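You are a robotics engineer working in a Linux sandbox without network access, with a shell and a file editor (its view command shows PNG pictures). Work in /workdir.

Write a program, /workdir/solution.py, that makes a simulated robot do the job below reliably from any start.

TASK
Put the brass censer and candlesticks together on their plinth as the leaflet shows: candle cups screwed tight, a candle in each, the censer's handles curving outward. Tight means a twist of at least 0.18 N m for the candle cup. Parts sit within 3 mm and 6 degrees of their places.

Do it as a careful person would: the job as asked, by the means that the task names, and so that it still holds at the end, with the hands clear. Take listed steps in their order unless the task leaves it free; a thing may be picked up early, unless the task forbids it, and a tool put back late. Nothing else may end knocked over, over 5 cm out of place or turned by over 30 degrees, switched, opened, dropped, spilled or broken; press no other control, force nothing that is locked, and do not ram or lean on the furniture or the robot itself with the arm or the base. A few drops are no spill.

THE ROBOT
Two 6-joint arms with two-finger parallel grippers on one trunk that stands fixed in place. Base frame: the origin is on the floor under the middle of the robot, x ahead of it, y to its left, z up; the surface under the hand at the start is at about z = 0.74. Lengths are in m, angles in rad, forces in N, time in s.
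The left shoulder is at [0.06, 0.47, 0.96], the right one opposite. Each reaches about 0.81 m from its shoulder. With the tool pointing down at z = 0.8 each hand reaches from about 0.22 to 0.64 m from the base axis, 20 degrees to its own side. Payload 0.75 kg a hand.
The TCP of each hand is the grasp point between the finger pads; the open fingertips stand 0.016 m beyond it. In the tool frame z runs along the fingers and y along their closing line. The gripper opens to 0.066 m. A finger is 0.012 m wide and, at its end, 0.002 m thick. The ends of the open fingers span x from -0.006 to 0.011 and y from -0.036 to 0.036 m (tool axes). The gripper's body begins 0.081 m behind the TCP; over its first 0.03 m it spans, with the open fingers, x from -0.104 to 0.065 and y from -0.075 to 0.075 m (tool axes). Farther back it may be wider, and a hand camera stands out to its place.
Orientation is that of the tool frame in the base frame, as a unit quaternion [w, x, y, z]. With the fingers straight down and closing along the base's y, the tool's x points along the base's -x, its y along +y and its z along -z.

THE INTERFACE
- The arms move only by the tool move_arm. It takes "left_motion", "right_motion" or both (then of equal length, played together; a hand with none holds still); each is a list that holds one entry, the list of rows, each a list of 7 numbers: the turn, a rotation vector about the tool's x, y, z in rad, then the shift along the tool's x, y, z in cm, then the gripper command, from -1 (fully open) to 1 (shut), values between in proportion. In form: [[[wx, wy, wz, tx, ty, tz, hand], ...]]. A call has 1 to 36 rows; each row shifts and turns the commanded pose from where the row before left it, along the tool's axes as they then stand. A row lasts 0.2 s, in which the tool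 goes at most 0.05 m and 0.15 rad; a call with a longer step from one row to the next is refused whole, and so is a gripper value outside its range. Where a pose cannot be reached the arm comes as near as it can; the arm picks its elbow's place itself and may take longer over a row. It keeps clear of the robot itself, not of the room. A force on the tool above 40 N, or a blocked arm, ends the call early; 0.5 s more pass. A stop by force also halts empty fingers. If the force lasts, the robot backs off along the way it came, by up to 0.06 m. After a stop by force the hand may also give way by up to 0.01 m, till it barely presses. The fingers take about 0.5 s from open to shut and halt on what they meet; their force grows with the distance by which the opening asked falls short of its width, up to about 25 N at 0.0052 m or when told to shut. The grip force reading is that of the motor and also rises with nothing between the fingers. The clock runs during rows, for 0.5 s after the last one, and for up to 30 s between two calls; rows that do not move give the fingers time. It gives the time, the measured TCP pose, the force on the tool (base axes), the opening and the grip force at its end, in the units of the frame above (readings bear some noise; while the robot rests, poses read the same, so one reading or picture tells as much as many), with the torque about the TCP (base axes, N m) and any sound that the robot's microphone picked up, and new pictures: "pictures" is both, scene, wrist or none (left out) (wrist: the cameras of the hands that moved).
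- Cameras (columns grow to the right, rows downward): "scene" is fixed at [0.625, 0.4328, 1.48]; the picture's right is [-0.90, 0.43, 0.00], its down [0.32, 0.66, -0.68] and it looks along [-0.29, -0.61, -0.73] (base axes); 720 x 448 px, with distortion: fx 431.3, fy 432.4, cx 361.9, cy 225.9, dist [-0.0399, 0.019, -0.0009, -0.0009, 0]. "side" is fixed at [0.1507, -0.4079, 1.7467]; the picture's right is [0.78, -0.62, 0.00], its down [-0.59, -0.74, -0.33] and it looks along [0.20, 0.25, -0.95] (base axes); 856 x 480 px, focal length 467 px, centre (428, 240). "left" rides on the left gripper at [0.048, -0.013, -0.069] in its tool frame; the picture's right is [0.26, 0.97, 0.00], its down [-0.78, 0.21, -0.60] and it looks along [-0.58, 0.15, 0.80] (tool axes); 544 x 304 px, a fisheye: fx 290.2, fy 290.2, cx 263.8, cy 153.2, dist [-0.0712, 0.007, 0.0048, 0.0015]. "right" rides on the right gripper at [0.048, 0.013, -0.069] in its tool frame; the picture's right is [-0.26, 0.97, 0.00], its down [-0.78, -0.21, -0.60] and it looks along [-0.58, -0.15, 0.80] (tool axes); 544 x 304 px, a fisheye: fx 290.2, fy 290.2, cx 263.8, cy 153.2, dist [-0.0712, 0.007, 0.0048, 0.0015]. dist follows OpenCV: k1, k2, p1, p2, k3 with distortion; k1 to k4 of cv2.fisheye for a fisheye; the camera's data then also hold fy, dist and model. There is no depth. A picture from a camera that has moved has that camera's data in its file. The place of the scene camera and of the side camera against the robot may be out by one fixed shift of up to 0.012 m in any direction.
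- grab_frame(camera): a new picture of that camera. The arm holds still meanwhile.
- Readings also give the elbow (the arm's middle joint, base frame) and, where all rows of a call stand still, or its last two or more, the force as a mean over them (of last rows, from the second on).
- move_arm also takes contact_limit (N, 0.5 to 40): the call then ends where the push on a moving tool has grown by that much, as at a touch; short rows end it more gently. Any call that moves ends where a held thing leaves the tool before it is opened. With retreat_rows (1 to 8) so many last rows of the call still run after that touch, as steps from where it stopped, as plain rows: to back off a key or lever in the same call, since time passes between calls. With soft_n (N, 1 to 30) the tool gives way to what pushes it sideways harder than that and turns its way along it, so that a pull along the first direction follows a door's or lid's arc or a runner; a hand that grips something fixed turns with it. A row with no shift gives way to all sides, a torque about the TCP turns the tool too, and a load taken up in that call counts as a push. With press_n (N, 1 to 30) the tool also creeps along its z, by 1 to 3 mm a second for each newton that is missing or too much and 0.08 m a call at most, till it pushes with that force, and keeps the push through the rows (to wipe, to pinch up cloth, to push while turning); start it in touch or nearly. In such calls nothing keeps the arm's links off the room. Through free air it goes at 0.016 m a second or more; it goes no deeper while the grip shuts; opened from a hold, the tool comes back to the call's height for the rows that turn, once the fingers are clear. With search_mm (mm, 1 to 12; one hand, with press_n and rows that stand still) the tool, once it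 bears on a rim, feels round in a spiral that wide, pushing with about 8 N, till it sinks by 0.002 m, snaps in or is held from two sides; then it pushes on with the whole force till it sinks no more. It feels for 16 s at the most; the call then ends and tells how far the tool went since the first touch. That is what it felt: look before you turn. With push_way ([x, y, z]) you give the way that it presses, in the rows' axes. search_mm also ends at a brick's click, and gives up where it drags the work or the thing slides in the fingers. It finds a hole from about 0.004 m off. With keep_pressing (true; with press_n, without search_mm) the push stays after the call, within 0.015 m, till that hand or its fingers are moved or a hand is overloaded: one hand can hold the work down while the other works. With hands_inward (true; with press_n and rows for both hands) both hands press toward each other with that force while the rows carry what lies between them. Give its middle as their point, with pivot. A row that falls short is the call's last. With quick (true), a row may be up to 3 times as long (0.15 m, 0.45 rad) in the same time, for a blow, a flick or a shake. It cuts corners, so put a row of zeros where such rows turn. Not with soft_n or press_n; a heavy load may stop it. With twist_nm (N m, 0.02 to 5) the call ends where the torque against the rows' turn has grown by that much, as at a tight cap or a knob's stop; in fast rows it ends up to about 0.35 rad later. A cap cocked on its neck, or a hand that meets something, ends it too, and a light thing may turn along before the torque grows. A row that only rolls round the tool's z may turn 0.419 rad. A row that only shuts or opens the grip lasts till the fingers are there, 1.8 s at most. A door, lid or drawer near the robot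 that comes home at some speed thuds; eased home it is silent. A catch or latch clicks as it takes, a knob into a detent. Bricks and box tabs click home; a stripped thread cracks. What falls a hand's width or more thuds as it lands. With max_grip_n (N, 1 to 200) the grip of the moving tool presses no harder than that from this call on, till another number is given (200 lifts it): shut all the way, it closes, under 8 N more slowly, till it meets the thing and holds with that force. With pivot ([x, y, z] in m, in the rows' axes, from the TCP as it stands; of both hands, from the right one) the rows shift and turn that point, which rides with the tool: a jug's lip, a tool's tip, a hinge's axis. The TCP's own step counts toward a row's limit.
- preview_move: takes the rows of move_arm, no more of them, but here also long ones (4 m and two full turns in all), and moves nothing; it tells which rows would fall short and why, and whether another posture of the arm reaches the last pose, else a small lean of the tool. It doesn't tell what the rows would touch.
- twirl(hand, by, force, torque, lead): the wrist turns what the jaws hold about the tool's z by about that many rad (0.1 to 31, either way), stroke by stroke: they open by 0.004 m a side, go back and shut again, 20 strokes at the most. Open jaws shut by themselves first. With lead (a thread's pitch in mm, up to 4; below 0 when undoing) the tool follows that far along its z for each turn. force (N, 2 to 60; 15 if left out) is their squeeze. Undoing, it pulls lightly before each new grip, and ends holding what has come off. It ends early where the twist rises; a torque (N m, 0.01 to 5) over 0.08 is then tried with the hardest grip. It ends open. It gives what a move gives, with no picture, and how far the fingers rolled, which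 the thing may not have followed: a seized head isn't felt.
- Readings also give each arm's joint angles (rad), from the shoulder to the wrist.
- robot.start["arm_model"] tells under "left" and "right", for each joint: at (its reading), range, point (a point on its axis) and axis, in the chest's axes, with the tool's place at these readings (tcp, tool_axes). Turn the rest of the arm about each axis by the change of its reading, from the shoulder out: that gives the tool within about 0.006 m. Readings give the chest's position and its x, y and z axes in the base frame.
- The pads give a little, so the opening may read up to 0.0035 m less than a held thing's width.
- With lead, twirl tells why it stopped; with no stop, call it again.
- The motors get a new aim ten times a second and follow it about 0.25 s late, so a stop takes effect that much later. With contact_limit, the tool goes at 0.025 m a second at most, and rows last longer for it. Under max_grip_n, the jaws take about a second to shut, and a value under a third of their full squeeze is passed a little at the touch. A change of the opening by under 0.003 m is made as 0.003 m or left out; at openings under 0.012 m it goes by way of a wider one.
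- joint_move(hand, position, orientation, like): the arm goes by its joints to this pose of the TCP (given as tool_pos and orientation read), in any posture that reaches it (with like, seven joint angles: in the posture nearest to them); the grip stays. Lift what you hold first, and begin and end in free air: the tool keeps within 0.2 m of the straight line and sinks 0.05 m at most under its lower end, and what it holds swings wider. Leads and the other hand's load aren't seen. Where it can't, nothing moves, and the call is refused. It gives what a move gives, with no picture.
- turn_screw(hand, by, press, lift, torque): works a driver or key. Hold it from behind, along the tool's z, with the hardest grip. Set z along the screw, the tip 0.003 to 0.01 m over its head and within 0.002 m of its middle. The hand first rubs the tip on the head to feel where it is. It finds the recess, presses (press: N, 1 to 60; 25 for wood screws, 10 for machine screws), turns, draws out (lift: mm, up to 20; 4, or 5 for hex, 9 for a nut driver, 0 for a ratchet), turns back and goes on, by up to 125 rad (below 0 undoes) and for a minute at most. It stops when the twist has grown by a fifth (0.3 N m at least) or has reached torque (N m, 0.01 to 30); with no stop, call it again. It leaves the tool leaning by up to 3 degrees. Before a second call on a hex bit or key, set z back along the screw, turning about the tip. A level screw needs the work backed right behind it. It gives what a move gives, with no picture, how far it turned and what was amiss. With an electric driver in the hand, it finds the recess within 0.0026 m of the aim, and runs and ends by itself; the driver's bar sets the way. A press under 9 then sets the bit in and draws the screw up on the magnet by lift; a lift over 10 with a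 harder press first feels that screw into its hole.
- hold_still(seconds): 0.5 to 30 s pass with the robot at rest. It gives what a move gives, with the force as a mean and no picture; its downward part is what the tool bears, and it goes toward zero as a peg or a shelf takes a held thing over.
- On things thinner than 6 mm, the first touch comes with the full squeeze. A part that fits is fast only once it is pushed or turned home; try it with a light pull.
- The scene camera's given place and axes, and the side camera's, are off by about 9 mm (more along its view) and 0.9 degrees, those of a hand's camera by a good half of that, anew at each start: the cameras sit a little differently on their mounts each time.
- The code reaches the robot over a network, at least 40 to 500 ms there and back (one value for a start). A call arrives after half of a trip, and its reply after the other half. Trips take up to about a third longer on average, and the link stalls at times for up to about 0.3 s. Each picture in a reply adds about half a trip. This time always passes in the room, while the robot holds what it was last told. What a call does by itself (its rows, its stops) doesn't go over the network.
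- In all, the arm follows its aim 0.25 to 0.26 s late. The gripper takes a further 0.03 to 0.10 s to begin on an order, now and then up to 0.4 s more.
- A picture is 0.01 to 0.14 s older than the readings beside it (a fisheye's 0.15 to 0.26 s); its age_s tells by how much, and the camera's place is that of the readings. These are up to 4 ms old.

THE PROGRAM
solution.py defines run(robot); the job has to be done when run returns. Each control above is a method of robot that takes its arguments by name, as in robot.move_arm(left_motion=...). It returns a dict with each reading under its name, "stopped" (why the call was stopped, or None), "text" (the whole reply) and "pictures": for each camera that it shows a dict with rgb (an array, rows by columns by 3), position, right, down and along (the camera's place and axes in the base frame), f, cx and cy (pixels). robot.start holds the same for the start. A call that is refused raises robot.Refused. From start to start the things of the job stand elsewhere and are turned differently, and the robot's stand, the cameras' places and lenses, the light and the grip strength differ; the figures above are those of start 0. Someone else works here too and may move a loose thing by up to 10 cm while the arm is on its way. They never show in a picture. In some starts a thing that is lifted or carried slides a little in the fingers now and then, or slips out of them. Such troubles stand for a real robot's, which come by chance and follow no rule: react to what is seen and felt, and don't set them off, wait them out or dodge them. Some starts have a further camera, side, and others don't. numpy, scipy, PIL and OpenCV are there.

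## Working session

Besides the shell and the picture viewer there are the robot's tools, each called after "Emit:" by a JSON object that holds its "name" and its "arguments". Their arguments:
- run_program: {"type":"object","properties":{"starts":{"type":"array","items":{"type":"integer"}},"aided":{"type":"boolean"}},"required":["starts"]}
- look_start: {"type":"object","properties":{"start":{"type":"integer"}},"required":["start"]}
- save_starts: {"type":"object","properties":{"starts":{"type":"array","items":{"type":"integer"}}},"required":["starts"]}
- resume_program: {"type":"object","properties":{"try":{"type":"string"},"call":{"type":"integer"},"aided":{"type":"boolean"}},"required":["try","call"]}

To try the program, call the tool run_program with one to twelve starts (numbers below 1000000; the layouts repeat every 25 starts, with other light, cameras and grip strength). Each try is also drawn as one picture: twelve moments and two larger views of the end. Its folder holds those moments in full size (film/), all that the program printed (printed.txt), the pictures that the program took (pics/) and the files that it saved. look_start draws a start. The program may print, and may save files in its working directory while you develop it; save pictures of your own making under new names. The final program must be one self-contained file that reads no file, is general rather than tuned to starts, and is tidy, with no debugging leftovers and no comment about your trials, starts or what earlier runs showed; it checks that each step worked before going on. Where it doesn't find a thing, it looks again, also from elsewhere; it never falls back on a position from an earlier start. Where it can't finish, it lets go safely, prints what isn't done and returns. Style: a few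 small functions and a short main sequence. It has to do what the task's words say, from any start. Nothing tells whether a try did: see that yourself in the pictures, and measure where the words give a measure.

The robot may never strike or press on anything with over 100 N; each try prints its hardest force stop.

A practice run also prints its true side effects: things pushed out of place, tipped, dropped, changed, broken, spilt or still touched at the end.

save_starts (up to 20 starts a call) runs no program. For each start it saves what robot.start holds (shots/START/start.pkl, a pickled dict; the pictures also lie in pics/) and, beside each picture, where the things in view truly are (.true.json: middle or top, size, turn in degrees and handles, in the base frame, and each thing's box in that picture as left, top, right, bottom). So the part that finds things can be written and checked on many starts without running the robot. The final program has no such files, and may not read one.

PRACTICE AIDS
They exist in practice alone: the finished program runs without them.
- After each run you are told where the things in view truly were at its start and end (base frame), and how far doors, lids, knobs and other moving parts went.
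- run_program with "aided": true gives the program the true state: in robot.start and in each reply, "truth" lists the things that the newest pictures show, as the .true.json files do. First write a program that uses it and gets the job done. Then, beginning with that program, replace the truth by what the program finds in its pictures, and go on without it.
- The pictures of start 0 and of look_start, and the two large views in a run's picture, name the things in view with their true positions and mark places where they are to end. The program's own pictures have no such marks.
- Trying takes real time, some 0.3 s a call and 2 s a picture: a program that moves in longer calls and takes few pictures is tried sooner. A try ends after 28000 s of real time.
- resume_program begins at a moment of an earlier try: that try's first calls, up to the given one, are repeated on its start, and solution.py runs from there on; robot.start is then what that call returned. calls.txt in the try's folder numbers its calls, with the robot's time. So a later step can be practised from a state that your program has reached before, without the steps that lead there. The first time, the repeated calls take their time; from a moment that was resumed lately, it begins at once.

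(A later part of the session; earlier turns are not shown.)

```bash
cd /workdir; cat src/a_geom.py src/b_shape.py src/d_view.py
```

```text
"""Puts the brass altar set together on its plinth, in the leaflet's order.

The hand cameras do the measuring: the edges of known shapes are fitted to each picture, and one
filter keeps the parts' places together with the errors of the arms' readings.
"""
import cv2
import numpy as np
from scipy.spatial.transform import Rotation

MM = 0.001
DEG = np.pi / 180
UP = np.array([0.0, 0.0, 1.0])


# ---------------------------------------------------------------- poses

def frame(place=(0, 0, 0), turn=(0, 0, 0)):
    """A pose from a place and a rotation vector or matrix."""
    pose = np.eye(4)
    pose[:3, :3] = turn if np.ndim(turn) == 2 else cv2.Rodrigues(np.array(turn, float))[0]
    pose[:3, 3] = place
    return pose


def inverse(pose):
    return frame(-pose[:3, :3].T @ pose[:3, 3], pose[:3, :3].T)


def apply(pose, points):
    return np.asarray(points) @ pose[:3, :3].T + pose[:3, 3]


def rotvec(matrix):
    return Rotation.from_matrix(matrix).as_rotvec()


def nudged(pose, step):
    """The pose shifted and turned about its own origin, both in the outer axes."""
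    return frame(pose[:3, 3] + step[:3], frame(turn=step[3:])[:3, :3] @ pose[:3, :3])


def raised(pose, height):
    return frame(UP * height) @ pose


def gap(goal, pose):
    """The step that nudges pose into goal."""
    return np.r_[goal[:3, 3] - pose[:3, 3], rotvec(goal[:3, :3] @ pose[:3, :3].T)]


def heading(pose):
    return np.arctan2(pose[1, 0], pose[0, 0])


def lean(pose):
    return np.arccos(np.clip(pose[2, 2], -1, 1))


def wrap(angle, period=2 * np.pi):
    return (angle + period / 2) % period - period / 2


def length(vectors):
    return np.linalg.norm(vectors, axis=-1)


def unit(vectors):
    return vectors / np.maximum(length(vectors), 1e-12)[..., None]


# ---------------------------------------------------------------- shapes

class Solid:
    """A counter-clockwise outline (mm), spun about z or, given a depth range, drawn out along y."""
    CELL = 0.25 * MM

    def __init__(self, outline, depth=None, hollow=False):
        self.corners = np.array(outline, float) * MM
        self.depth = None if depth is None else np.array(depth, float) * MM
        self.hollow = hollow
        self.sides = np.roll(self.corners, -1, 0) - self.corners
        self.normals = unit(self.sides)[:, ::-1] * [1, -1]
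        self.origin = self.corners.min(0) - 2 * MM
        self.raster = None

    def holds(self, points, margin):
        """Which points lie inside by more than the margin."""
        if self.raster is None:
            cells = (self.corners - self.origin) / self.CELL
            image = np.zeros(np.int32(cells.max(0) + 9)[::-1], np.uint8)
            cv2.fillPoly(image, [np.int32(np.round(cells * 16))], 1, shift=4)
            if self.depth is None and self.corners[:, 0].min() == 0:
                image[:, :9] = image[:, 9:10]
            inner, outer = (cv2.distanceTransform(m, cv2.DIST_L2, 3) for m in (image, 1 - image))
            self.raster = np.where(image, inner - 1, -outer) * self.CELL
        x, y, z = np.moveaxis(points, -1, 0)
        across = np.hypot(x, y) if self.depth is None else x
        rows, cols = (np.clip((v - o) / self.CELL + 0.5, 0, n - 1).astype(int)
                      for v, o, n in zip((z, across), self.origin[::-1], self.raster.shape))
        inside = self.raster[rows, cols] > margin
        if self.depth is not None:
            inside &= (y > self.depth[0] + margin) & (y < self.depth[1] - margin)
        return inside

    def edges(self, pitch):
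        """Rows of (point, tangent, the two faces' normals) along all edges."""
        def spread(size):
            count = max(1, int(size / pitch + 0.3))
            return (np.arange(count)[:, None] + 0.5) / count

        def lift(pair, y=0.0):
            return np.array([pair[0], y, pair[1]])

        rows, along_y = [], np.array([0.0, 1.0, 0.0])
        for i, corner in enumerate(self.corners):
            before, after = self.normals[i - 1], self.normals[i]
            if self.depth is not None:
                near, far = self.depth
                rows.append((lift(corner, near) + spread(far - near) * along_y * (far - near),
                             along_y, lift(before), lift(after)))
                for y, sign in ((near, -1), (far, 1)):
                    rows.append((lift(corner, y) + spread(length(self.sides[i])) * lift(self.sides[i]),
                                 unit(lift(self.sides[i])), sign * along_y, lift(after)))
            elif corner[0] > 0:
                angle = 2 * np.pi * spread(max(2 * np.pi * corner[0], 12 * pitch))
                out = np.hstack([np.cos(angle), np.sin(angle), 0 * angle])
                rows.append((out * corner[0] + UP * corner[1], np.cross(UP, out),
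                             out * before[0] + UP * before[1], out * after[0] + UP * after[1]))
        edges = np.concatenate([np.stack(np.broadcast_arrays(*row), 1) for row in rows])
        edges[:, 2:] *= -1 if self.hollow else 1
        return edges

    def bands(self, pitch):
        """Rows of (radius, height, the normal's radial and upward part) over a spun solid's outside."""
        rows = [np.zeros((0, 4))]
        for corner, side, normal in zip(self.corners, self.sides, self.normals):
            if self.depth is None and normal[0] > 0.05:
                count = max(1, int(length(side) / pitch + 0.3))
                places = corner + (np.arange(count)[:, None] + 0.5) / count * side
                rows.append(np.c_[places, np.tile(normal, (count, 1))])
        return np.concatenate(rows)


def block(x, y, z, hollow=False):
    """A box from its ranges (mm); a single number stands for a range about zero."""
    x, y = ((-v, v) if np.isscalar(v) else v for v in (x, y))
    return Solid([(x[0], z[0]), (x[1], z[0]), (x[1], z[1]), (x[0], z[1])], y, hollow)


class Shape:
    """A union of solids with pockets, which can tell what edges it shows to an eye."""

    def __init__(self, *solids, pitch=1.5):
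        self.solids = solids
        self.all_edges = np.concatenate([s.edges(pitch * MM) for s in solids])
        self.bands = np.concatenate([s.bands(pitch * MM) for s in solids])
        self.low, self.high = self.all_edges[:, 0].min(0), self.all_edges[:, 0].max(0)
        self.real = None

    def holds(self, points, margin=0.25 * MM):
        inside = np.zeros(points.shape[:-1], bool)
        for solid in self.solids:
            inside = inside & ~solid.holds(points, -margin) if solid.hollow else inside | solid.holds(points, margin)
        return inside

    def edges(self):
        """The solids' edges without those that lie flat on, or inside, the whole."""
        if self.real is None:
            point, _, first, second = np.moveaxis(self.all_edges, 1, 0)
            ring = np.linspace(0, 2 * np.pi, 24, endpoint=False)[:, None, None] + 0.13
            around = np.cos(ring) * first + np.sin(ring) * np.cross(self.all_edges[:, 1], first)
            filled = self.holds(point + 1.2 * MM * around, 0).mean(0)
            sharp = (first * second).sum(1) < 0.5
            self.real = (filled > 0) & (filled < 0.9) & ~(sharp & (abs(filled - 0.5) < 0.09))
        return self.all_edges[self.real]

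    def outline(self, eye):
        """Points, tangents, outward directions, and which of them are contours and which are creases."""
        point, tangent, first, second = np.moveaxis(self.edges(), 1, 0)
        facing = [(n * (eye - point)).sum(1) > 0 for n in (first, second)]
        contour = facing[0] != facing[1]
        crease = facing[0] & facing[1] & ((first * second).sum(1) < 0.7)
        parts = [(point, tangent, first + second, contour, crease)]
        radius, height, outward, upward = self.bands.T
        cosine = (radius - upward * (eye[2] - height) / outward) / max(np.hypot(*eye[:2]), 1e-6)
        for sign in (-1, 1):
            angle = np.arctan2(eye[1], eye[0]) + sign * np.arccos(np.clip(cosine, -1, 1))
            out = np.c_[np.cos(angle), np.sin(angle), 0 * angle]
            parts.append((out * radius[:, None] + np.outer(height, UP), np.outer(outward, UP) - out * upward[:, None],
                          out * outward[:, None] + np.outer(upward, UP), abs(cosine) < 1, np.zeros(len(out), bool)))
        return [np.concatenate(column) for column in zip(*parts)]

    def hides(self, eye, points, margin=0.25 * MM):
        """Which points this shape hides from the eye; all in the shape's own frame."""
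        rays = eye - points
        with np.errstate(divide='ignore', invalid='ignore'):
            ends = (np.array([self.low, self.high])[:, None] - points) / rays
        enter, leave = np.maximum(ends.min(0).max(1), 0), np.minimum(ends.max(0).min(1), 1)
        hit = enter < leave
        if hit.any():
            steps = enter[hit, None] + (leave - enter)[hit, None] * np.linspace(0.1, 1, 40) ** 1.6
            hit[hit] = self.holds(points[hit, None] + steps[..., None] * rays[hit, None], margin).any(1)
        return hit


# ---------------------------------------------------------------- pictures

class View:
    """A picture with its lens and its colour gradients."""

    def __init__(self, picture):
        self.lens = picture
        self.read = frame(picture['position'], Rotation.from_matrix(
            np.array([picture['right'], picture['down'], picture['along']]).T).as_matrix())
        self.colour = cv2.GaussianBlur(picture['rgb'].astype(np.float32), (0, 0), 0.7)
        self.slopes = [cv2.Scharr(self.colour, -1, *order, scale=1 / 32) for order in ((1, 0), (0, 1))]
        self.size = np.array(self.colour.shape[1::-1])
        self.blocked = np.zeros(self.colour.shape[:2], np.uint8)

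    def project(self, points):
        """Pixels of points given in the camera's frame."""
        lens = self.lens
        off_axis = np.maximum(length(points[..., :2]), 1e-9)
        angle = np.arctan2(off_axis, points[..., 2])
        bent = angle * np.polyval([*lens['dist'][::-1], 1], np.minimum(angle, 1.3) ** 2)
        return points[..., :2] * (bent / off_axis)[..., None] * [lens['f'], lens['fy']] + [lens['cx'], lens['cy']]

    def sample(self, image, pixels):
        pixels = pixels.astype(np.float32)
        return cv2.remap(image, pixels, None, cv2.INTER_LINEAR, borderMode=cv2.BORDER_REPLICATE)

    def shows(self, pixels):
        within = ((pixels > 3) & (pixels < self.size - 4)).all(-1)
        cols, rows = np.moveaxis(np.clip(pixels, 0, self.size - 1).astype(int), -1, 0)
        return within & (self.blocked[rows, cols] == 0)

    def contrast(self, pixels, normals):
        """How strongly the colour changes along the normals."""
        across, down = (self.sample(slope, pixels) for slope in self.slopes)
        return length(across * normals[..., :1] + down * normals[..., 1:])

    def steps(self, pixels, normals, reach):
        """Edges on the normal through each pixel: offsets, and strengths from 0 to 1."""
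        offsets = np.arange(-reach - 1, reach + 1.01, 0.5)
        line = pixels[:, None] + offsets[:, None] * normals[:, None]
        aside = normals[:, None, ::-1] * [1, -1]
        profile = sum(self.contrast(line + shift * aside, normals[:, None]) for shift in (-1.2, 0, 1.2)) / 3
        before, middle, after = profile[:, :-2], profile[:, 1:-1], profile[:, 2:]
        peak = (middle > before) & (middle >= after)
        shift = 0.25 * (before - after) / np.minimum(before - 2 * middle + after, -1e-6)
        strength = np.maximum(middle - 2.5, 0)
        strength = peak * strength / (strength + 8)
        best = np.argsort(-strength, 1)[:, :6]
        return [np.take_along_axis(a, best, 1) for a in (offsets[1:-1] + np.clip(shift, -0.5, 0.5), strength)]
```

```bash
cd /workdir; cat tmp/base0.py tmp/specs.py tmp/ba.py tmp/kin.py tmp/ba2.py
```

```text
import numpy as np, pickle, time
from scipy.spatial.transform import Rotation as Rot
np.set_printoptions(suppress=True,linewidth=200,precision=2)
DOWN=np.diag([-1.,1,-1]);J=[0,1,3,4,5,6]
LOG=[]
def frame(R=None,p=(0,0,0)):
    T=np.eye(4);T[:3,3]=p
    if R is not None:T[:3,:3]=R
    return T
def pose(r,h):
    q=r[h+'_orientation']
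    return frame(Rot.from_quat([*q[1:],q[0]]).as_matrix(),r[h+'_tool_pos'])
def ori(yaw,pitch=0):
    return Rot.from_euler('z',yaw,degrees=True).as_matrix()@Rot.from_euler('y',-pitch,degrees=True).as_matrix()@DOWN
def diff(A,B): return np.r_[A[:3,3]-B[:3,3],Rot.from_matrix(A[:3,:3]@B[:3,:3].T).as_rotvec()]
def add(T,d): return frame(Rot.from_rotvec(d[3:]).as_matrix()@T[:3,:3],T[:3,3]+d[:3])
class Arm:
    def __init__(s,robot,h):
        s.robot=robot;s.h=h;s.cmd=pose(robot.start,h);s.g=-1;s.m=robot.start['arm_model'][h];s.c=np.array(robot.start['chest position']);s.r=robot.start
    @property
    def q(s): return np.array(s.r[s.h+'_joint angles'])[J]
    @property
    def T(s): return pose(s.r,s.h)
    def fk(s,q):
        m=s.m;T=np.eye(4);A=[];P=[]
        for k,j in enumerate(J):
            a=np.array(m['axis'][j]);a/=np.linalg.norm(a);p=np.array(m['point'][j])+s.c
            A.append(T[:3,:3]@a);P.append(T[:3,:3]@p+T[:3,3])
            R=Rot.from_rotvec(a*(q[k]-m['at'][j])).as_matrix();T=T@frame(R,p-R@p)
        T=T@frame(Rot.from_matrix(np.array(m['tool_axes']).T).as_matrix(),np.array(m['tcp'])+s.c)
        return T,np.vstack([np.cross(A,T[:3,3]-np.array(P)).T,np.array(A).T])
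    def ik(s,G,q):
        q=q.copy()
        for i in range(40):
            T,Jm=s.fk(q);e=diff(G,T)
            if abs(e).max()<1e-6: return q
            d=np.linalg.solve(Jm.T@Jm+1e-6*np.eye(6),Jm.T@e);q+=d/max(1,abs(d).max()/0.3)
        return None
    def play(s,poses,tag='',**kw):
        rows=[];C=s.cmd
        for T in poses:
            D=np.linalg.inv(C)@T;rows.append([*Rot.from_matrix(D[:3,:3]).as_rotvec(),*(100*D[:3,3]),s.g]);C=T
        for k in range(0,len(rows),36):
            kk=dict(kw)
            if k+36<len(rows): kk.pop('pictures',None)
            s.r=r=s.robot.move_arm(**{s.h+'_motion':[[[float(x) for x in q] for q in rows[k:k+36]]]},**kk)
            if r['stopped']: break
        s.cmd=C
        if r['stopped']:
            print('STOP',len(LOG),r['stopped']);s.cmd=s.T
        LOG.append(dict(r,hand=s.h,cmd=C,tag=tag))
        return r
    def go(s,G,rest=2,**kw):
        d=diff(G,s.cmd);q=s.q;us=np.linspace(0,1,21);cost=[0]
        for u in us[1:]:
            q2=s.ik(add(s.cmd,d*u),q)
            lim=np.array(s.m['range'])[J]
            if q2 is None or q2[4]<0.3 or q2[2]<0.25 or (q2<lim[:,0]).any() or (q2>lim[:,1]).any(): print('unreachable',G[:3,3]);return
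            cost.append(cost[-1]+max(abs(q2-q)[:3].max()/0.09,np.linalg.norm(d[:3])/20/0.03,np.linalg.norm(d[3:])/20/0.095,1e-9));q=q2
        n=int(np.ceil(cost[-1]));t=np.arange(1,n+1)/n
        u=np.interp((3*t**2-2*t**3)*cost[-1],cost,us)
        return s.play([add(s.cmd,d*x) for x in u]+[G]*rest,**kw)
# name -> (params, builder)
import numpy as np
def prof(p,first=True,last=True):
    v=list(zip(p[0::2],p[1::2]))
    return v
def flat(l): return [float(x) for q in l for x in q]
SPEC={}
def lathe(pts,bottom=0,top=None,**kw):
    return lambda p: Shape(Solid(([(0,p[1])] if bottom==0 else [])+prof(p)+([(0,p[-1])] if top is None else [])),**kw)
def reg(n,p,f): SPEC[n]=[np.array(p,float),f]
p=[(10,0),(10.3,2.5),(8,5),(12.5,12),(14,19),(13.3,24),(7,41),(7,47),(10.4,50),(8,54),(9,56),(3.5,56)]
reg('stem',flat(p),lambda p:Shape(Solid(prof(p)+[(p[-2],p[1])])))
p=[(9.5,0),(9.5,2),(8,4),(11,9),(12,24),(13,29),(8.7,29),(8.7,14)]
reg('cup',flat(p),lathe(p))
p=[(10,0),(29,3),(29,12),(26.5,12),(26,5),(12,5),(11.5,9),(3.5,9)]
reg('pan',flat(p),lambda p:Shape(Solid(prof(p)+[(p[-2],p[1])]),pitch=2.5))
p=[(22,13),(21,16),(15,21),(15.5,27),(3,27),(3,104)]
reg('foot',[25,13]+flat(p),lambda p:Shape(block(p[0],p[0],(0,p[1])),Solid([(0,p[1]),(p[2],p[1])]+prof(p[4:])+[(0,p[-1])]),pitch=2))
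p=[(18,0),(18,6),(26.5,6),(26.5,14),(20,25),(8,30),(8,33),(2.5,33),(2.5,42)]
reg('lid',flat(p),lathe(p,pitch=2))
p=[(17,0),(17,5),(27,13),(30,22),(29,32),(24,41),(26,50),(19.5,50),(19.5,15)]
reg('bowl',[47,9.5,15,35,33,43,5.5]+flat(p),lambda p:Shape(Solid([(0,0)]+prof(p[7:])+[(0,p[-1])]),*[block(sorted((25*s,p[0]*s)),p[1],p[2:4]) for s in(-1,1)],*[block(sorted((p[4]*s,p[5]*s)),p[6],(p[2]+3,p[3]),True) for s in(-1,1)],pitch=2))
p=[(7,0),(7,2),(5,4),(8,7),(10.5,13),(8,23),(2,32)]
reg('finial',flat(p),lathe(p))
p=[(21,13),(20,16),(13,22),(13,28),(18,34)]
reg('pedestal',[29,22,13,7,4.5,46]+flat(p),lambda p:Shape(block(p[0],p[1],(0,p[2])),Solid([(0,p[2]),(p[6],p[2])]+prof(p[8:])+[(0,p[-1])]),block(p[3],p[4],(p[-1],p[5])),pitch=2))
p=[(8,0),(8,53),(4,60)]
reg('candle',flat(p),lathe(p,pitch=2))
reg('plinth',[157,52,6,31,24,112,26,20,56,125,16,150],lambda p:Shape(block(p[0],p[1],(p[2],26)),*[block(sorted((p[9]*s,p[11]*s)),p[8],(0,p[10])) for s in(-1,1)],block(p[3],p[4],(p[7],26),True),*[block((s*p[5]-p[6],s*p[5]+p[6]),p[6],(p[7],26),True) for s in(-1,1)],pitch=4))
p=[(-3.5,0),(3.5,0),(3.5,22),(5.5,33),(10,43),(19,54),(13,59),(3,47),(-2,35),(-3.5,22)]
reg('handle',[5]+flat(p),lambda p:Shape(Solid(prof(p[1:]),(-p[0],p[0]))))
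reg('rack',[13,48,16],lambda p:Shape(block(p[0],p[1],(0,p[2])),pitch=3))
reg('crack',[45,13,14],lambda p:Shape(block(p[0],p[1],(0,p[2])),pitch=3))
import sys,pickle,json; sys.path.insert(0,'/workdir/tmp')
from util import *
for f in ('a_geom','b_shape','d_view'): exec(open(f'/workdir/src/{f}.py').read())
exec(open('/workdir/tmp/specs.py').read())
np.set_printoptions(suppress=True,linewidth=220,precision=2)
from lay import truth
def bodies(s):
    B=[];T=truth(s)
    for t in T:
        n=t['name'].split()[-1];p=frame([*t['centre'][:2],t['foot_top_z'][0]],[0,0,t['yaw']*DEG])
        if n=='handle': p=p@frame([-0.008,0,0.001])
        B.append([n,p])
        if n=='cup': B.append([n,p@frame([0.05,0,0])])
    for n,r in (('handle','rack'),('candle','crack')):
        a,b=[p for m,p in B if m==n];p=a.copy();p[:2,3]=(a+b)[:2,3]/2;p[2,3]=.744;B.append([r,p])
    return B
def fingermask(v,hand):
    m=np.zeros((304,544),np.uint8)
    for poly in ([(0,205),(155,108),(192,120),(180,304),(0,304)],[(328,62),(480,100),(544,85),(544,304),(375,304),(328,105)]):
        poly=np.array(poly)
        if hand=='left': poly[:,0]=528-poly[:,0];poly[poly[:,0]==528,0]=544
        cv2.fillPoly(m,[poly],1)
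    v.blocked=cv2.dilate(m,np.ones((9,9)))
def visible(v,cam,B,SH,i):
    n,T=B[i][:2];eye=apply(inverse(T),cam[:3,3]);P,Tn,out,con,cre=SH[n].outline(eye)
    X=apply(T,P);u=v.project(apply(inverse(cam),X));ok=(con|cre)&v.shows(u)
    for m,T2,*_ in B:
        if ok.any():
            I=inverse(T2);ok[ok]=~SH[m].hides(apply(I,cam[:3,3]),apply(I,X[ok]))
    return ok,P,Tn,con,eye
def overlay(v,cam,B,SH,sc=3,box=None,label=''):
    im=bgr(v.lens,'',sc,.7)
    for i in range(len(B)):
        ok,P,Tn,con,eye=visible(v,cam,B,SH,i)
        u=v.project(apply(inverse(cam)@B[i][1],P[ok]))
        for q,c in zip((u+.5)*sc-.5,con[ok]): cv2.circle(im,(int(round(q[0])),int(round(q[1]))),1 if sc>1.5 else 0,(0,255,0) if c else (255,128,0),-1)
    if box is not None:
        x,y,w=box;im=cv2.resize(cv2.getRectSubPix(im,(int(2*w*sc),int(2*w*sc)),(x*sc,y*sc)),(400,400),interpolation=cv2.INTER_AREA)
    cv2.putText(im,str(label),(3,14),0,0.5,(0,255,255))
    return im
def load():
    V=[]
    for k,(f,s) in enumerate((('003_start0',0),('005_start25',25))):
        L=pickle.load(open(f'/workdir/runs/{f}/log.pkl','rb'));L=L[1] if k else L
        for i,r in enumerate(L):
            if r.get('pictures') and (k or i>=39) and not r['stopped']:
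                v=View(r['pictures'][r['hand']]);fingermask(v,r['hand']);v.id=(k,i);v.r=r;v.hand=r['hand'];v.cam=v.read.copy();v.set=0;V.append(v)
    return V
def coarse(v,B,SH):
    U=[];N=[];X=[]
    for i in range(len(B)):
        ok,P,Tn,con,eye=visible(v,v.cam,B,SH,i);ok&=con
        c=apply(inverse(v.cam)@B[i][1],P[ok]);t=Tn[ok]@(inverse(v.cam)@B[i][1])[:3,:3].T
        u=v.project(c);n=unit(v.project(c+t*1e-4)-u)[:,::-1]*[1,-1];X.append(c);N.append(n)
    X=np.vstack(X)[::3];N=np.vstack(N)[::3]
    best=(-1,)
    g=np.stack(np.meshgrid(*[np.arange(-16,16.1,1)*MM]*2),-1).reshape(-1,2)
    for dz in np.arange(-15,15.1,2.5)*MM:
        d=np.c_[g,np.full(len(g),dz)]
        u=v.project(X-(d@v.cam[:3,:3])[:,None]);c=v.contrast(u,N[None]);sc=(c/(c+12)).mean(1)
        if sc.max()>best[0]: best=(sc.max(),d[sc.argmax()])
    v.cam=frame(best[1])@v.cam
    return best
def linear(v,B,SH,i,reach,sig,SHd=None):
    n,T=B[i][:2];ok,P,Tn,con,eye=visible(v,v.cam,B,SH,i)
    if ok.sum()<8: return None
    M=inverse(v.cam)@T;c=apply(M,P[ok]);u=v.project(c);nn=unit(v.project(c+Tn[ok]@M[:3,:3].T*1e-4)-u)[:,::-1]*[1,-1]
    G=np.stack([((v.project(c+v.cam[k,:3]*1e-5)-u)*nn).sum(1)/1e-5 for k in range(3)],1)
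    off,st=v.steps(u,nn,reach);w=st*np.exp(-off**2/2/sig**2);W=w.sum(1);r=(w*off).sum(1)/(W+1e-9);W=W/(W+0.15)*np.where(con[ok],1,0.5)
    X=apply(T,P[ok]);Js=None
    if SHd: Js=np.stack([((s.outline(eye)[0][ok]-P[ok])@T[:3,:3].T*G).sum(1)/1e-5 for s in SHd[n]],1)
    return r,W,G,X,Js
def build(d=False):
    SH={n:f(p) for n,(p,f) in SPEC.items()}
    for s in SH.values(): s.edges()
    if not d: return SH,None
    SHd={n:[f(p+1e-5*e) for e in np.eye(len(p))] for n,(p,f) in SPEC.items()}
    for n in SH:
        for k,s in enumerate(SHd[n]):
            if s.all_edges.shape!=SH[n].all_edges.shape or s.bands.shape!=SH[n].bands.shape: SHd[n][k]=SH[n]
            s.real=SH[n].real
    return SH,SHd
def campose(v,B,SH,sigs):
    for sig in sigs:
        H=np.diag([1/.01**2]*3+[1/.04**2]*3);g=H@gap(v.read,v.cam);tot=0;nn=0
        for i in range(len(B)):
            o=linear(v,B,SH,i,max(3,round(2.5*sig)),sig)
            if o:
                r,W,G,X,_=o;Jc=-np.c_[G,np.cross(X-v.cam[:3,3],G)];H+=Jc.T*W@Jc;g+=Jc.T@(W*r);tot+=W.sum();nn+=len(W)
        v.cam=nudged(v.cam,np.linalg.solve(H,g)*1.3)
    return tot/max(nn,1),nn
if __name__=='__main__':
    import time
    V=load();B=bodies(0);SH,_=build();t=time.time()
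    for v in V:
        b=coarse(v,B,SH);q=campose(v,B,SH,[4,4,4,3,3,3,2,2,2,1.5,1.5])
        print(v.id,round(b[0],2),np.round(q,2),gap(v.cam,v.read)*[1e3,1e3,1e3,57,57,57])
    print(time.time()-t)
    pickle.dump(({v.id:v.cam for v in V},B,{n:p for n,(p,f) in SPEC.items()}),open('/workdir/tmp/ba.pkl','wb'))
    mont([overlay(v,v.cam,B,SH,1.5,label=v.id) for v in V if v.id in[(0,43),(0,46),(0,53),(0,56),(1,6),(1,21),(1,30),(1,35)]],2)
from ba import *
import base0
S0=pickle.load(open('/workdir/shots/0/start.pkl','rb'))
class R0: start=S0
ARM={h:base0.Arm(R0,h) for h in('left','right')}
def design(v,terms):
    A=ARM[v.hand];q=np.array(v.r[v.hand+'_joint angles'])[base0.J];T,Jm=A.fk(q)
    Jc=Jm.copy();Jc[:3]+=np.cross(Jm[3:].T,v.read[:3,3]-T[:3,3]).T
    R=T[:3,:3];cols={}
    cols['mount']=(np.block([[R,0*R],[0*R,R]]),[.004]*3+[.01]*3)
    cols['off']=(Jc,[.02]*6)
    sh=np.array([.06,.47 if v.hand=='left' else -.47]);el=np.array(v.r[v.hand+'_elbow']);wr=T[:3,3]-.2*T[:3,2];g=T[:3,3]-.1*T[:3,2]
    rad=unit(wr[:2]-sh);d=lambda p:(p[:2]-sh)@rad
    t1=(0.8*d(el)/2+0.8*(d(el)+d(wr))/2+1.0*d(g));t2=0.8*(d(wr)-d(el))/2+1.0*(d(g)-d(el));t4=-(d(g)-d(wr))
    cols['sag']=(np.c_[Jc[:,1]*t1,Jc[:,2]*t2,Jc[:,4]*t4],[.05,.05,.3])
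    qc=A.ik(v.r['cmd'] if not isinstance(v.r['cmd'],tuple) else frame(v.r['cmd'][0],v.r['cmd'][1]),q)
    lag=(q-qc) if qc is not None and not(v.id[0]==0 and v.hand=='left') else q*0
    cols['lag']=(Jc*np.clip(lag,-.03,.03),[1.]*6)
    cols['dir']=(Jc*np.sign(v.dq),[.005]*6)
    cols['gain']=(Jc*(q-[.6,.4,1.5,0,1.3,.5]),[.02]*6)
    cols['base']=(np.vstack([np.c_[np.eye(3),np.cross(np.eye(3),v.read[:3,3]-[*sh,.96]).T],np.c_[np.zeros((3,3)),np.eye(3)]]),[.004]*3+[.005]*3)
    return np.hstack([cols[t][0] for t in terms]),np.concatenate([cols[t][1] for t in terms])
def kinfit(Vs,terms,show=True):
    D=[design(v,terms) for v in Vs];A=np.array([d[0] for d in D]);pr=D[0][1];y=np.array([gap(v.cam,v.read) for v in Vs])
    sg=np.array([.001]*3+[.005]*3);w=np.ones(len(Vs))
    for it in range(12):
        Aw=(A/sg[:,None]*w[:,None,None]).reshape(-1,len(pr));yw=(y/sg*w[:,None]).ravel()
        x=np.linalg.solve(Aw.T@Aw+np.diag(1/pr**2),Aw.T@yw);res=y-A@x;e=length(res/sg);w=1/np.sqrt(1+(e/3)**4)
    if show: print(terms,'rms',np.sqrt((res[w>.4]**2).mean(0))*[1e3,1e3,1e3,57,57,57],'out',[v.id[1] for v,k in zip(Vs,w) if k<=.4]);
    if show>1: print('   ',x*1000)
    return A@x,w
def groups(V):
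    for k in sorted({v.id[0] for v in V}):
        for h in ('right','left'):
            Vs=[v for v in V if v.id[0]==k and v.hand==h];prev=np.zeros(6)
            for v in Vs:
                q=np.array(v.r[h+'_joint angles'])[base0.J];v.dq=q-prev;prev=q
            if Vs: yield Vs
def restore():
    V=load();cams,B,ps=pickle.load(open('/workdir/tmp/ba.pkl','rb'))
    for v in V: v.cam=cams[v.id]
    for n in ps:
        if len(ps[n])==len(SPEC[n][0]) and n not in sys.argv: SPEC[n][0]=ps[n]
    return V,B
def save(V,B): pickle.dump(({v.id:v.cam for v in V},B,{n:p for n,(p,f) in SPEC.items()}),open('/workdir/tmp/ba.pkl','wb'))
if __name__=='__main__':
    V,B=restore();SH,_=build()
    for Vs in groups(V):
        print(Vs[0].id,len(Vs))
        for t in (['mount','off'],['mount','off','sag'],['mount','off','sag','lag'],['mount','off','sag','dir'],['mount','off','sag','gain'],['mount','off','sag','base']): kinfit(Vs,t,2 if t[-1] in('sag','lag','dir') and 'v' in sys.argv else 1)
        if 'fix' in sys.argv:
            p,w=kinfit(Vs,['mount','off','sag'],0)
            for v,d,k in zip(Vs,p,w):
                if k<.4: v.cam=nudged(v.read,d);print(v.id,campose(v,B,SH,[4,4,3,3,2,2,1.5]))
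    save(V,B)
from kin import *
def bundle(V,B,sigs,ssd=0.7):
  for sig in sigs:
    SH,SHd=build(True);idx={};n=0
    for name in SPEC: idx[name]=n+np.arange(len(SPEC[name][0]));n+=len(idx[name])
    ib=n;n+=6*len(B);ic=n;n+=6*len(V);H=np.zeros((n,n));g=np.zeros(n);stat={}
    for k,v in enumerate(V):
        for i in range(len(B)):
            if getattr(v,'only',None) is not None and i not in v.only: continue
            if length(B[i][1][:3,3]-v.cam[:3,3])>(0.4 if B[i][0]=='plinth' else 0.27): continue
            o=linear(v,B,SH,i,max(3,round(2.5*sig)),sig,SHd)
            if not o: continue
            r,W,G,X,Js=o;J=np.c_[Js,G,np.cross(X-B[i][1][:3,3],G),-G,-np.cross(X-v.cam[:3,3],G)]
            ii=np.r_[idx[B[i][0]],ib+6*i+np.arange(6),ic+6*k+np.arange(6)]
            H[np.ix_(ii,ii)]+=J.T*W@J;g[ii]+=J.T@(W*r);s=stat.setdefault(B[i][0],[0,0,0]);s[0]+=W@r**2;s[1]+=W.sum();s[2]+=len(W)
    d=np.ones(n)/ssd**2*10
    for name in SPEC:
        fixed=FIX.get(name,[]);d[idx[name][fixed]]=1e9
    for i,b in enumerate(B):
        d[ib+6*i:ib+6*i+6]=1/np.array([.0003,.0003,1e-6,1e-6,1e-6,.01])**2
        if b[0]=='handle': d[ib+6*i+3:ib+6*i+5]=1/.005**2
        if len(b)>2: d[ib+6*i:ib+6*i+6]=1/np.array([.003,.003,.003,.02,.02,.02])**2
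    d[ic:]=np.tile(1/np.array([.003]*3+[.02]*3)**2,len(V))
    x=np.linalg.solve(H+np.diag(d),g)*1.4
    for name in SPEC: SPEC[name][0]=SPEC[name][0]+x[idx[name]]
    for i,b in enumerate(B): b[1]=nudged(b[1],x[ib+6*i:ib+6*i+6])
    for k,v in enumerate(V): v.cam=nudged(v.cam,x[ic+6*k:ic+6*k+6])
  print({k:(round(float(np.sqrt(s[0]/s[1])),2),round(float(s[1]/s[2]),2)) for k,s in stat.items()})
  for name in SPEC: print(name,SPEC[name][0].round(1).tolist())
FIX={'stem':[1],'cup':[1],'pan':[1],'lid':[1],'finial':[1],'candle':[1],'bowl':[8],'handle':[2,4],'foot':[3]}
if __name__=='__main__':
    V,B=restore()
    bundle(V,B,[float(x) for x in sys.argv[1].split(',')]);save(V,B)
```

```bash
cd /workdir; cat tmp/fing2.py tmp/util.py tmp/lay.py tmp/col.py; cat solution.py; ls runs/006_start2 runs/005_start25 runs/005_start25/pics | head -60
```

```text
from ba import *
import base0
S,L=pickle.load(open('/workdir/runs/006_start2/log.pkl','rb'))
items=[]
for r in L:
    if r.get('pictures') and r[r['hand']+'_gripper_width']>.01: items.append((r['hand']+'2',r,r['hand']))
for s in range(40):
    S=pickle.load(open(f'/workdir/shots/{s}/start.pkl','rb'))
    for h in('left','right'): items.append((h+str(s),S,h))
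keys=sorted({k for k,_,_ in items});mount={k:np.zeros(6) for k in keys}
VV=[]
for k,r,h in items:
    v=View(r['pictures'][h]);v.k=k;v.M=inverse(base0.pose(r,h))@v.read;v.w=r[h+'_gripper_width'];VV.append(v)
x=np.array([5,0.3,0.5,-14,1,8.5,18])
def pts(x,w):
    A=np.array([x[0],x[1],16]);B=np.array([-x[0],x[2],16]);C=np.array([x[3],x[4],-10]);E=np.array([x[5],x[6],-15]);P=[];T=[];O=[]
    for a,b,t,o in((A,B,np.linspace(.2,.8,8),(0,-1,0)),(B,C,np.linspace(.1,1,16),(0,-1,0)),(A,E,np.linspace(.1,.75,16),(1,0,1))):
        for s in(-1,1):
            P.append((a+t[:,None]*(b-a)+[0,w*500,0])*[1,s,1]);T.append(np.tile(unit(b-a)*[1,s,1],(len(t),1)));O.append(np.tile(np.array(o)*[1,s,1],(len(t),1)))
    return np.vstack(P)*MM,np.vstack(T),np.vstack(O)
def geo(v,x,m):
    P,T,O=pts(x,v.w);C=inverse(nudged(v.M,m));u=v.project(apply(C,P));n=unit(v.project(apply(C,P+T*1e-4))-u)[:,::-1]*[1,-1]
    n*=np.sign(((v.project(apply(C,P+O*1e-4))-u)*n).sum(1))[:,None];return u,n
for v in VV:
    if mount[v.k].any(): continue
    P,T,O=pts(x,v.w);u,n=geo(v,x,np.zeros(6));g=np.stack(np.meshgrid(*[np.arange(-13,13.1,.7)*MM]*3),-1).reshape(-1,3)
    U=v.project(apply(inverse(v.M),P[::3]-g[:,None]));n=n[::3];sc=[]
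    for k in range(0,len(U),20000):
        a=v.sample(v.colour,U[k:k+20000]-2*n);b=v.sample(v.colour,U[k:k+20000]+2*n);d=length(a-b);sc.append((d/(d+15)*np.clip((95-a.max(-1))/30,0,1)*np.clip((22-np.ptp(a,axis=-1))/10,0,1)).mean(1))
    mount[v.k][:3]=g[np.concatenate(sc).argmax()]
for sig in(3,3,2,2,2,1.5,1.5,1,1,1,1):
    n=7+6*len(keys);H=np.zeros((n,n));g=np.zeros(n);q=[]
    for v in VV:
        m=mount[v.k];u,nn=geo(v,x,m);J=np.stack([((geo(v,x+d[:7],m+d[7:])[0]-u)*nn).sum(1)/1e-6 for d in np.eye(13)*1e-6],1)
        off,st=v.steps(u,nn,max(3,int(sig*2.5)));w=st*np.exp(-off**2/2/sig**2);W=w.sum(1);r=(w*off).sum(1)/(W+1e-9);W=W/(W+.15)*4;q.append((W.mean()/4,np.sqrt(W@r**2/W.sum())))
        ii=np.r_[0:7,7+6*keys.index(v.k)+np.arange(6)];H[np.ix_(ii,ii)]+=J.T*W@J;g[ii]+=J.T@(W*r)
    pr=np.r_[[.1]*7,np.tile([1/.004**2]*3+[1/.006**2]*3,len(keys))];g[7:]-=pr[7:]*np.concatenate([mount[k] for k in keys])
    d=np.linalg.solve(H+np.diag(pr),g);x=x+d[:7]
    for i,k in enumerate(keys): mount[k]+=d[7+6*i:13+6*i]
print(x,np.percentile(q,[0,10,50,90,100],axis=0).T)
for h in 'lr':
    M=np.array([mount[k] for k in keys if k[0]==h])*[1e3,1e3,1e3,57,57,57];print(np.median(M,0),M.std(0),abs(M).max(0))
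print([ (k,(mount[k][:3]*1000).round(1).tolist()) for k in('left0','left25','right0','right25')])
ims=[]
for v in VV[6:12]+VV[12:18]:
    im=bgr(v.lens,v.k,1,.6)
    for p in geo(v,x,mount[v.k])[0]: cv2.circle(im,np.int32(p+.5),0,(0,255,0))
    C=inverse(nudged(v.M,mount[v.k]))
    for piece in ([(5,0,16),(-5,0,16),(-27,0,-45),(12,0,-45),(10,21,-19),(-18,21,-19)],[(10,19,-17),(12,31,-21),(13,36,-32),(17,33,-55),(-25,36,-30),(-30,0,-55),(12,0,-55),(-30,55,-60)]):
        for s in(-1,1):
            u=v.project(apply(C,(np.array(piece)+[0,v.w*500,0])*[MM,s*MM,MM]));cv2.polylines(im,[cv2.convexHull(np.int32(u))],True,(0,0,255))
    ims.append(im)
mont(ims,3)
import pickle,cv2,numpy as np
def mont(ims,cols,out='/workdir/tmp/a.png'):
    ims=list(ims)
    while len(ims)%cols: ims.append(ims[0]*0)
    cv2.imwrite(out,np.vstack([np.hstack(ims[i:i+cols]) for i in range(0,len(ims),cols)]))
def bgr(p,label='',sc=1,gam=1):
    im=np.ascontiguousarray(p['rgb'][...,::-1])
    if gam!=1: im=(255*(im/255.)**gam).astype(np.uint8)
    if sc!=1: im=cv2.resize(im,None,fx=sc,fy=sc,interpolation=cv2.INTER_CUBIC if sc>1 else cv2.INTER_AREA)
    cv2.putText(im,str(label),(3,14),0,0.5,(0,255,255)); return im
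def crop(p,cx,cy,w=70,sc=5,gam=0.7,label=''):
    im=cv2.getRectSubPix(np.ascontiguousarray(p['rgb'][...,::-1]),(2*w,2*w),(cx-.5,cy-.5))
    im=(255*(im/255.)**gam).astype(np.uint8)
    im=cv2.resize(im,(400,400),interpolation=cv2.INTER_CUBIC)
    cv2.putText(im,str(label),(3,14),0,0.5,(0,255,255)); return im
def proj(p,X):
    R=np.array([p['right'],p['down'],p['along']]);c=(X-p['position'])@R.T
    r=np.hypot(c[:,0],c[:,1]);th=np.arctan2(r,c[:,2]);k=p['dist']
    d=th*(1+k[0]*th**2+k[1]*th**4+k[2]*th**6+k[3]*th**8)
    return c[:,:2]*(d/r)[:,None]*[p['f'],p['fy']]+[p['cx'],p['cy']]
def ortho(p,c,half=0.04,n=400,gam=.7,label='',hz=None):
    c=np.array(c,float);d=c-p['position'];d[2]=0;d/=np.linalg.norm(d);e=np.array([d[1],-d[0],0])
    a,b=np.meshgrid(np.linspace(-half,half,n),np.linspace(2*half-.01,-.01,n))
    X=c+a.reshape(-1,1)*e+b.reshape(-1,1)*[0,0,1]
    u=proj(p,X).astype(np.float32).reshape(n,n,2)
    im=cv2.remap(np.ascontiguousarray(p['rgb'][...,::-1]),u[...,0],u[...,1],cv2.INTER_CUBIC)
    im=(255*(im/255.)**gam).astype(np.uint8);s=n/(2*half*100)
    for i in np.arange(0,2*half*100+1):
        for j in np.arange(0,2*half*100+1): cv2.circle(im,(int(i*s),int(j*s)),1,(255,255,0),-1)
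    cv2.putText(im,str(label),(3,14),0,0.5,(0,255,255)); return im
import json,glob,pickle,numpy as np,cv2
def truth(s):
    T={}
    for f in glob.glob(f'/workdir/shots/{s}/pics/*.true.json'):
        for t in json.load(open(f))['things']:
            T[(t['name'],tuple(t.get('centre',())))]=t
    return [T[k] for k in sorted(T)]
if __name__=='__main__':
  ims=[]
  for s in range(25):
    d=pickle.load(open(f'/workdir/shots/{s}/start.pkl','rb'))
    T=truth(s)
    print(s,' '.join(f"{t['name'].split()[-1][:4]}({t['centre'][0]:.3f},{t['centre'][1]:.3f},{t['yaw']:.0f})" for t in T if t['name'].split()[-1] in('plinth','bowl','lid','pedestal','finial','cup','handle')), T[-1]['foot_top_z'], d['left_tool_pos'],d['right_tool_pos'],d['chest position'])
    im=np.full((250,550,3),255,np.uint8)
    P=lambda x,y:(int((0.35-y)*500),int((0.68-x)*500))
    for t in T:
        a=np.radians(t['yaw']);R=np.array([[np.cos(a),-np.sin(a)],[np.sin(a),np.cos(a)]])
        c=np.array([[1,1],[1,-1],[-1,-1],[-1,1]])*np.array(t['size'][:2])/2@R.T+t['centre'][:2]
        cv2.polylines(im,[np.int32([P(*p) for p in c])],True,(0,0,0))
        cv2.putText(im,t['name'].split()[-1][:3],P(*t['centre'][:2]),0,0.35,(0,0,255))
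    cv2.putText(im,str(s),(5,15),0,0.5,(255,0,0)); im[0]=0; im[:,0]=0
    ims.append(im)
  ims+= [ims[0]*0]*2
  cv2.imwrite('/workdir/tmp/a.png',np.vstack([np.hstack(ims[i*3:i*3+3]) for i in range(9)]))
  print(set((t['name'],tuple(t['size'])) for s in range(40) for t in truth(s)))
from kin import *
V,B0=restore();SH,_=build()
import base0
out={};VS=[]
for s in range(40):
    S=pickle.load(open(f'/workdir/shots/{s}/start.pkl','rb'));B=bodies(s)
    for h in('left','right'):
        v=View(S['pictures'][h]);fingermask(v,h);v.cam=v.read.copy();b=coarse(v,B,SH);q=campose(v,B,SH,[4,3,3,2,2,1.5])
        if q[0]<.58: print(s,h,'bad',b[0],q);continue
        VS.append(gap(v.cam,v.read))
        def put(n,X):
            u=v.project(apply(inverse(v.cam),X));ok=v.shows(u)
            if ok.any(): out.setdefault(n,[]).append((s,h,v.sample(v.colour,u[ok][None])[0]))
        for i,(n,T) in enumerate(B):
            ok,P,Tn,con,eye=visible(v,v.cam,B,SH,i)
            if ok.sum()<30: continue
            c=(SH[n].low+SH[n].high)/2;Q=P[ok]*.6+.4*c
            if n in('foot','handle'):continue
            put(n if n in('plinth','candle','rack','crack') else 'brass',apply(T,Q))
            if n=='plinth': put('table',apply(T,np.c_[np.linspace(-.08,.08,20),np.tile([.085,-.085],10),np.zeros(20)]))
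            a=np.linspace(0,6.28,20)
            if n=='pan': put('red',apply(T,np.c_[.042*np.cos(a),.042*np.sin(a),0*a]))
            if n=='lid': put('black',apply(T,np.c_[.036*np.cos(a),.036*np.sin(a),0*a]))
pickle.dump(out,open('col.pkl','wb'));VS=np.array(VS)*[1e3,1e3,1e3,57,57,57];print(VS.mean(0),VS.std(0),abs(VS).max(0))
im=np.full((800,1600,3),255,np.uint8)
for n,c in dict(brass=(0,180,220),plinth=(80,0,80),candle=(0,0,255),rack=(0,160,0),crack=(0,255,0),table=(255,200,0),red=(255,0,255),black=(0,0,0)).items():
    X=np.vstack([o[2] for o in out[n]])+4;X=X[np.random.permutation(len(X))[:3000]]
    for r,g,b in X:
        cv2.circle(im,(int(100+450*np.log(r/g)),int(700-350*np.log(g/b))),1,c,-1);cv2.circle(im,(int(900+450*np.log(r/g)),int(790-3*r)),1,c,-1)
    M=np.array([np.median(o[2],0) for o in out[n]])+4;F=np.c_[np.log(M[:,0]/M[:,1]),np.log(M[:,1]/M[:,2]),M[:,0]];print(n,len(M),F.min(0),F.mean(0),F.max(0))
cv2.imwrite('a.png',im)
import numpy as np, pickle, time
from scipy.spatial.transform import Rotation as Rot
np.set_printoptions(suppress=True,linewidth=200,precision=2)
DOWN=np.diag([-1.,1,-1]);J=[0,1,3,4,5,6]
LOG=[]
def frame(R=None,p=(0,0,0)):
    T=np.eye(4);T[:3,3]=p
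    if R is not None:T[:3,:3]=R
    return T
def pose(r,h):
    q=r[h+'_orientation']
    return frame(Rot.from_quat([*q[1:],q[0]]).as_matrix(),r[h+'_tool_pos'])
def ori(yaw,pitch=0):
    return Rot.from_euler('z',yaw,degrees=True).as_matrix()@Rot.from_euler('y',-pitch,degrees=True).as_matrix()@DOWN
def diff(A,B): return np.r_[A[:3,3]-B[:3,3],Rot.from_matrix(A[:3,:3]@B[:3,:3].T).as_rotvec()]
def add(T,d): return frame(Rot.from_rotvec(d[3:]).as_matrix()@T[:3,:3],T[:3,3]+d[:3])
class Arm:
    def __init__(s,robot,h):
        s.robot=robot;s.h=h;s.cmd=pose(robot.start,h);s.g=-1;s.m=robot.start['arm_model'][h];s.c=np.array(robot.start['chest position']);s.r=robot.start
    @property
    def q(s): return np.array(s.r[s.h+'_joint angles'])[J]
    @property
    def T(s): return pose(s.r,s.h)
    def fk(s,q):
        m=s.m;T=np.eye(4);A=[];P=[]
        for k,j in enumerate(J):
            a=np.array(m['axis'][j]);a/=np.linalg.norm(a);p=np.array(m['point'][j])+s.c
            A.append(T[:3,:3]@a);P.append(T[:3,:3]@p+T[:3,3])
            R=Rot.from_rotvec(a*(q[k]-m['at'][j])).as_matrix();T=T@frame(R,p-R@p)
        T=T@frame(Rot.from_matrix(np.array(m['tool_axes']).T).as_matrix(),np.array(m['tcp'])+s.c)
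        return T,np.vstack([np.cross(A,T[:3,3]-np.array(P)).T,np.array(A).T])
    def ik(s,G,q):
        q=q.copy()
        for i in range(40):
            T,Jm=s.fk(q);e=diff(G,T)
            if abs(e).max()<1e-6: return q
            d=np.linalg.solve(Jm.T@Jm+1e-6*np.eye(6),Jm.T@e);q+=d/max(1,abs(d).max()/0.3)
        return None
    def play(s,poses,tag='',**kw):
        rows=[];C=s.cmd
        for T in poses:
            D=np.linalg.inv(C)@T;rows.append([*Rot.from_matrix(D[:3,:3]).as_rotvec(),*(100*D[:3,3]),s.g]);C=T
        for k in range(0,len(rows),36):
            kk=dict(kw)
            if k+36<len(rows): kk.pop('pictures',None)
            s.r=r=s.robot.move_arm(**{s.h+'_motion':[[[float(x) for x in q] for q in rows[k:k+36]]]},**kk)
            if r['stopped']: break
        s.cmd=C
        if r['stopped']:
            print('STOP',len(LOG),r['stopped']);s.cmd=s.T
        LOG.append(dict(r,hand=s.h,cmd=C,tag=tag))
        return r
    def go(s,G,rest=2,**kw):
        d=diff(G,s.cmd);q=s.q;us=np.linspace(0,1,21);cost=[0]
        for u in us[1:]:
            q2=s.ik(add(s.cmd,d*u),q)
            lim=np.array(s.m['range'])[J]
            if q2 is None or q2[4]<0.3 or q2[2]<0.25 or (q2<lim[:,0]).any() or (q2>lim[:,1]).any(): print('unreachable',G[:3,3]);return
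            cost.append(cost[-1]+max(abs(q2-q)[:3].max()/0.09,np.linalg.norm(d[:3])/20/0.03,np.linalg.norm(d[3:])/20/0.095,1e-9));q=q2
        n=int(np.ceil(cost[-1]));t=np.arange(1,n+1)/n
        u=np.interp((3*t**2-2*t**3)*cost[-1],cost,us)
        return s.play([add(s.cmd,d*x) for x in u]+[G]*rest,**kw)
def run(robot):
    try: main(robot)
    finally: pickle.dump((robot.start,LOG),open('log.pkl','wb'))
def main(robot):
    R=Arm(robot,'right');L=Arm(robot,'left')
    print(robot.preview_move(right_motion=[[[0,0,0,0,0,1,-1]]])['text'])
    for A,p in ((L,[0.36,0.3,0.95]),(R,[0.40,-0.3,0.95])):
        A.go(frame(ori(0),p))
        A.r=robot.joint_move(hand=A.h,position=p,orientation=[0,0,1,0]);print(A.r['clock'],diff(A.T,A.cmd)*1000)
    print(A.r['text'][:200])
    L.go(frame(ori(90),[0.42,0.33,0.84]));R.go(frame(ori(0),[0.54,-0.33,0.83]))
    for A in (L,R):
        for g in (-1,-.5,0,.3,.6,1,-1):
            A.g=g;r=A.play([A.cmd]*5,pictures='wrist',tag=('finger',g));print(g,r[A.h+'_gripper_width'],r[A.h+'_finger_force'])
    rng=np.random.default_rng(0)
    for p in ([0.45,-0.19,0.88],[0.47,-0.08,0.9],[0.36,-0.3,0.85]):
        R.go(frame(ori(20),p),rest=4)
        for j in (0,1,2,3,4):
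            q=R.ik(R.cmd,R.q);st=[2,4,3,3,3][j]/1000;n=[5,12,8,6,6][j];out=[]
            if p[0]==0.47 and j in (0,3): continue
            for sg in [1]*n+[-1]*(n+3):
                q0=q.copy();q[j]+=sg*st
                R.play([R.fk((q+q0)/2)[0],R.fk(q)[0]],tag=('hyst',j,sg));out.append(R.ik(R.T,R.q)[j]-q[j])
            print(j,(np.array(out)*1000).round(0).astype(int))
        G=R.cmd.copy()
        for rep in range(2):
            R.go(add(G,np.array([0,0,.02,0,0,0])));R.go(G);o=[]
            for k in range(8):
                R.play([add(R.cmd,np.array([0,0,-.001*i,0,0,0])) for i in (1,2,3)],tag='desc');o.append(diff(R.T,R.cmd)[:3]*1000)
            print(np.array(o).T.round(1))
        for rep in range(4):
            R.go(add(G,np.r_[rng.normal(0,.01,3),0,0,0]));R.go(G);e0=diff(R.T,G)*1000
            q=R.ik(G,R.q);amp=np.array([5,26,14,8,10,8])/1000
            R.play([R.fk(q+amp*(1-k/17)*(1,1,-1,-1)[k%4])[0] for k in range(17)]+[G],tag='dither');print('dither',e0,diff(R.T,G)*1000)
runs/005_start25:
calls.txt
film
film.png
log.pkl
pics
printed.txt
solution.py

runs/005_start25/pics:
000_left.json
000_left.png
000_right.json
000_right.png
000_scene.json
000_scene.png
000_side.json
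000_side.png
001_left.json
001_left.png
002_left.json
002_left.png
004_left.json
004_left.png
005_left.json
005_left.png
007_left.json
007_left.png
008_left.json
008_left.png
010_left.json
010_left.png
011_left.json
011_left.png
012_left.json
012_left.png
014_left.json
014_left.png
015_left.json
015_left.png
017_left.json
017_left.png
018_left.json
018_left.png
020_left.json
020_left.png
021_left.json
021_left.png
022_left.json
022_left.png
024_left.json
024_left.png
025_left.json
025_left.png
026_left.json
026_left.png
028_right.json
028_right.png
029_right.json
029_right.png
```

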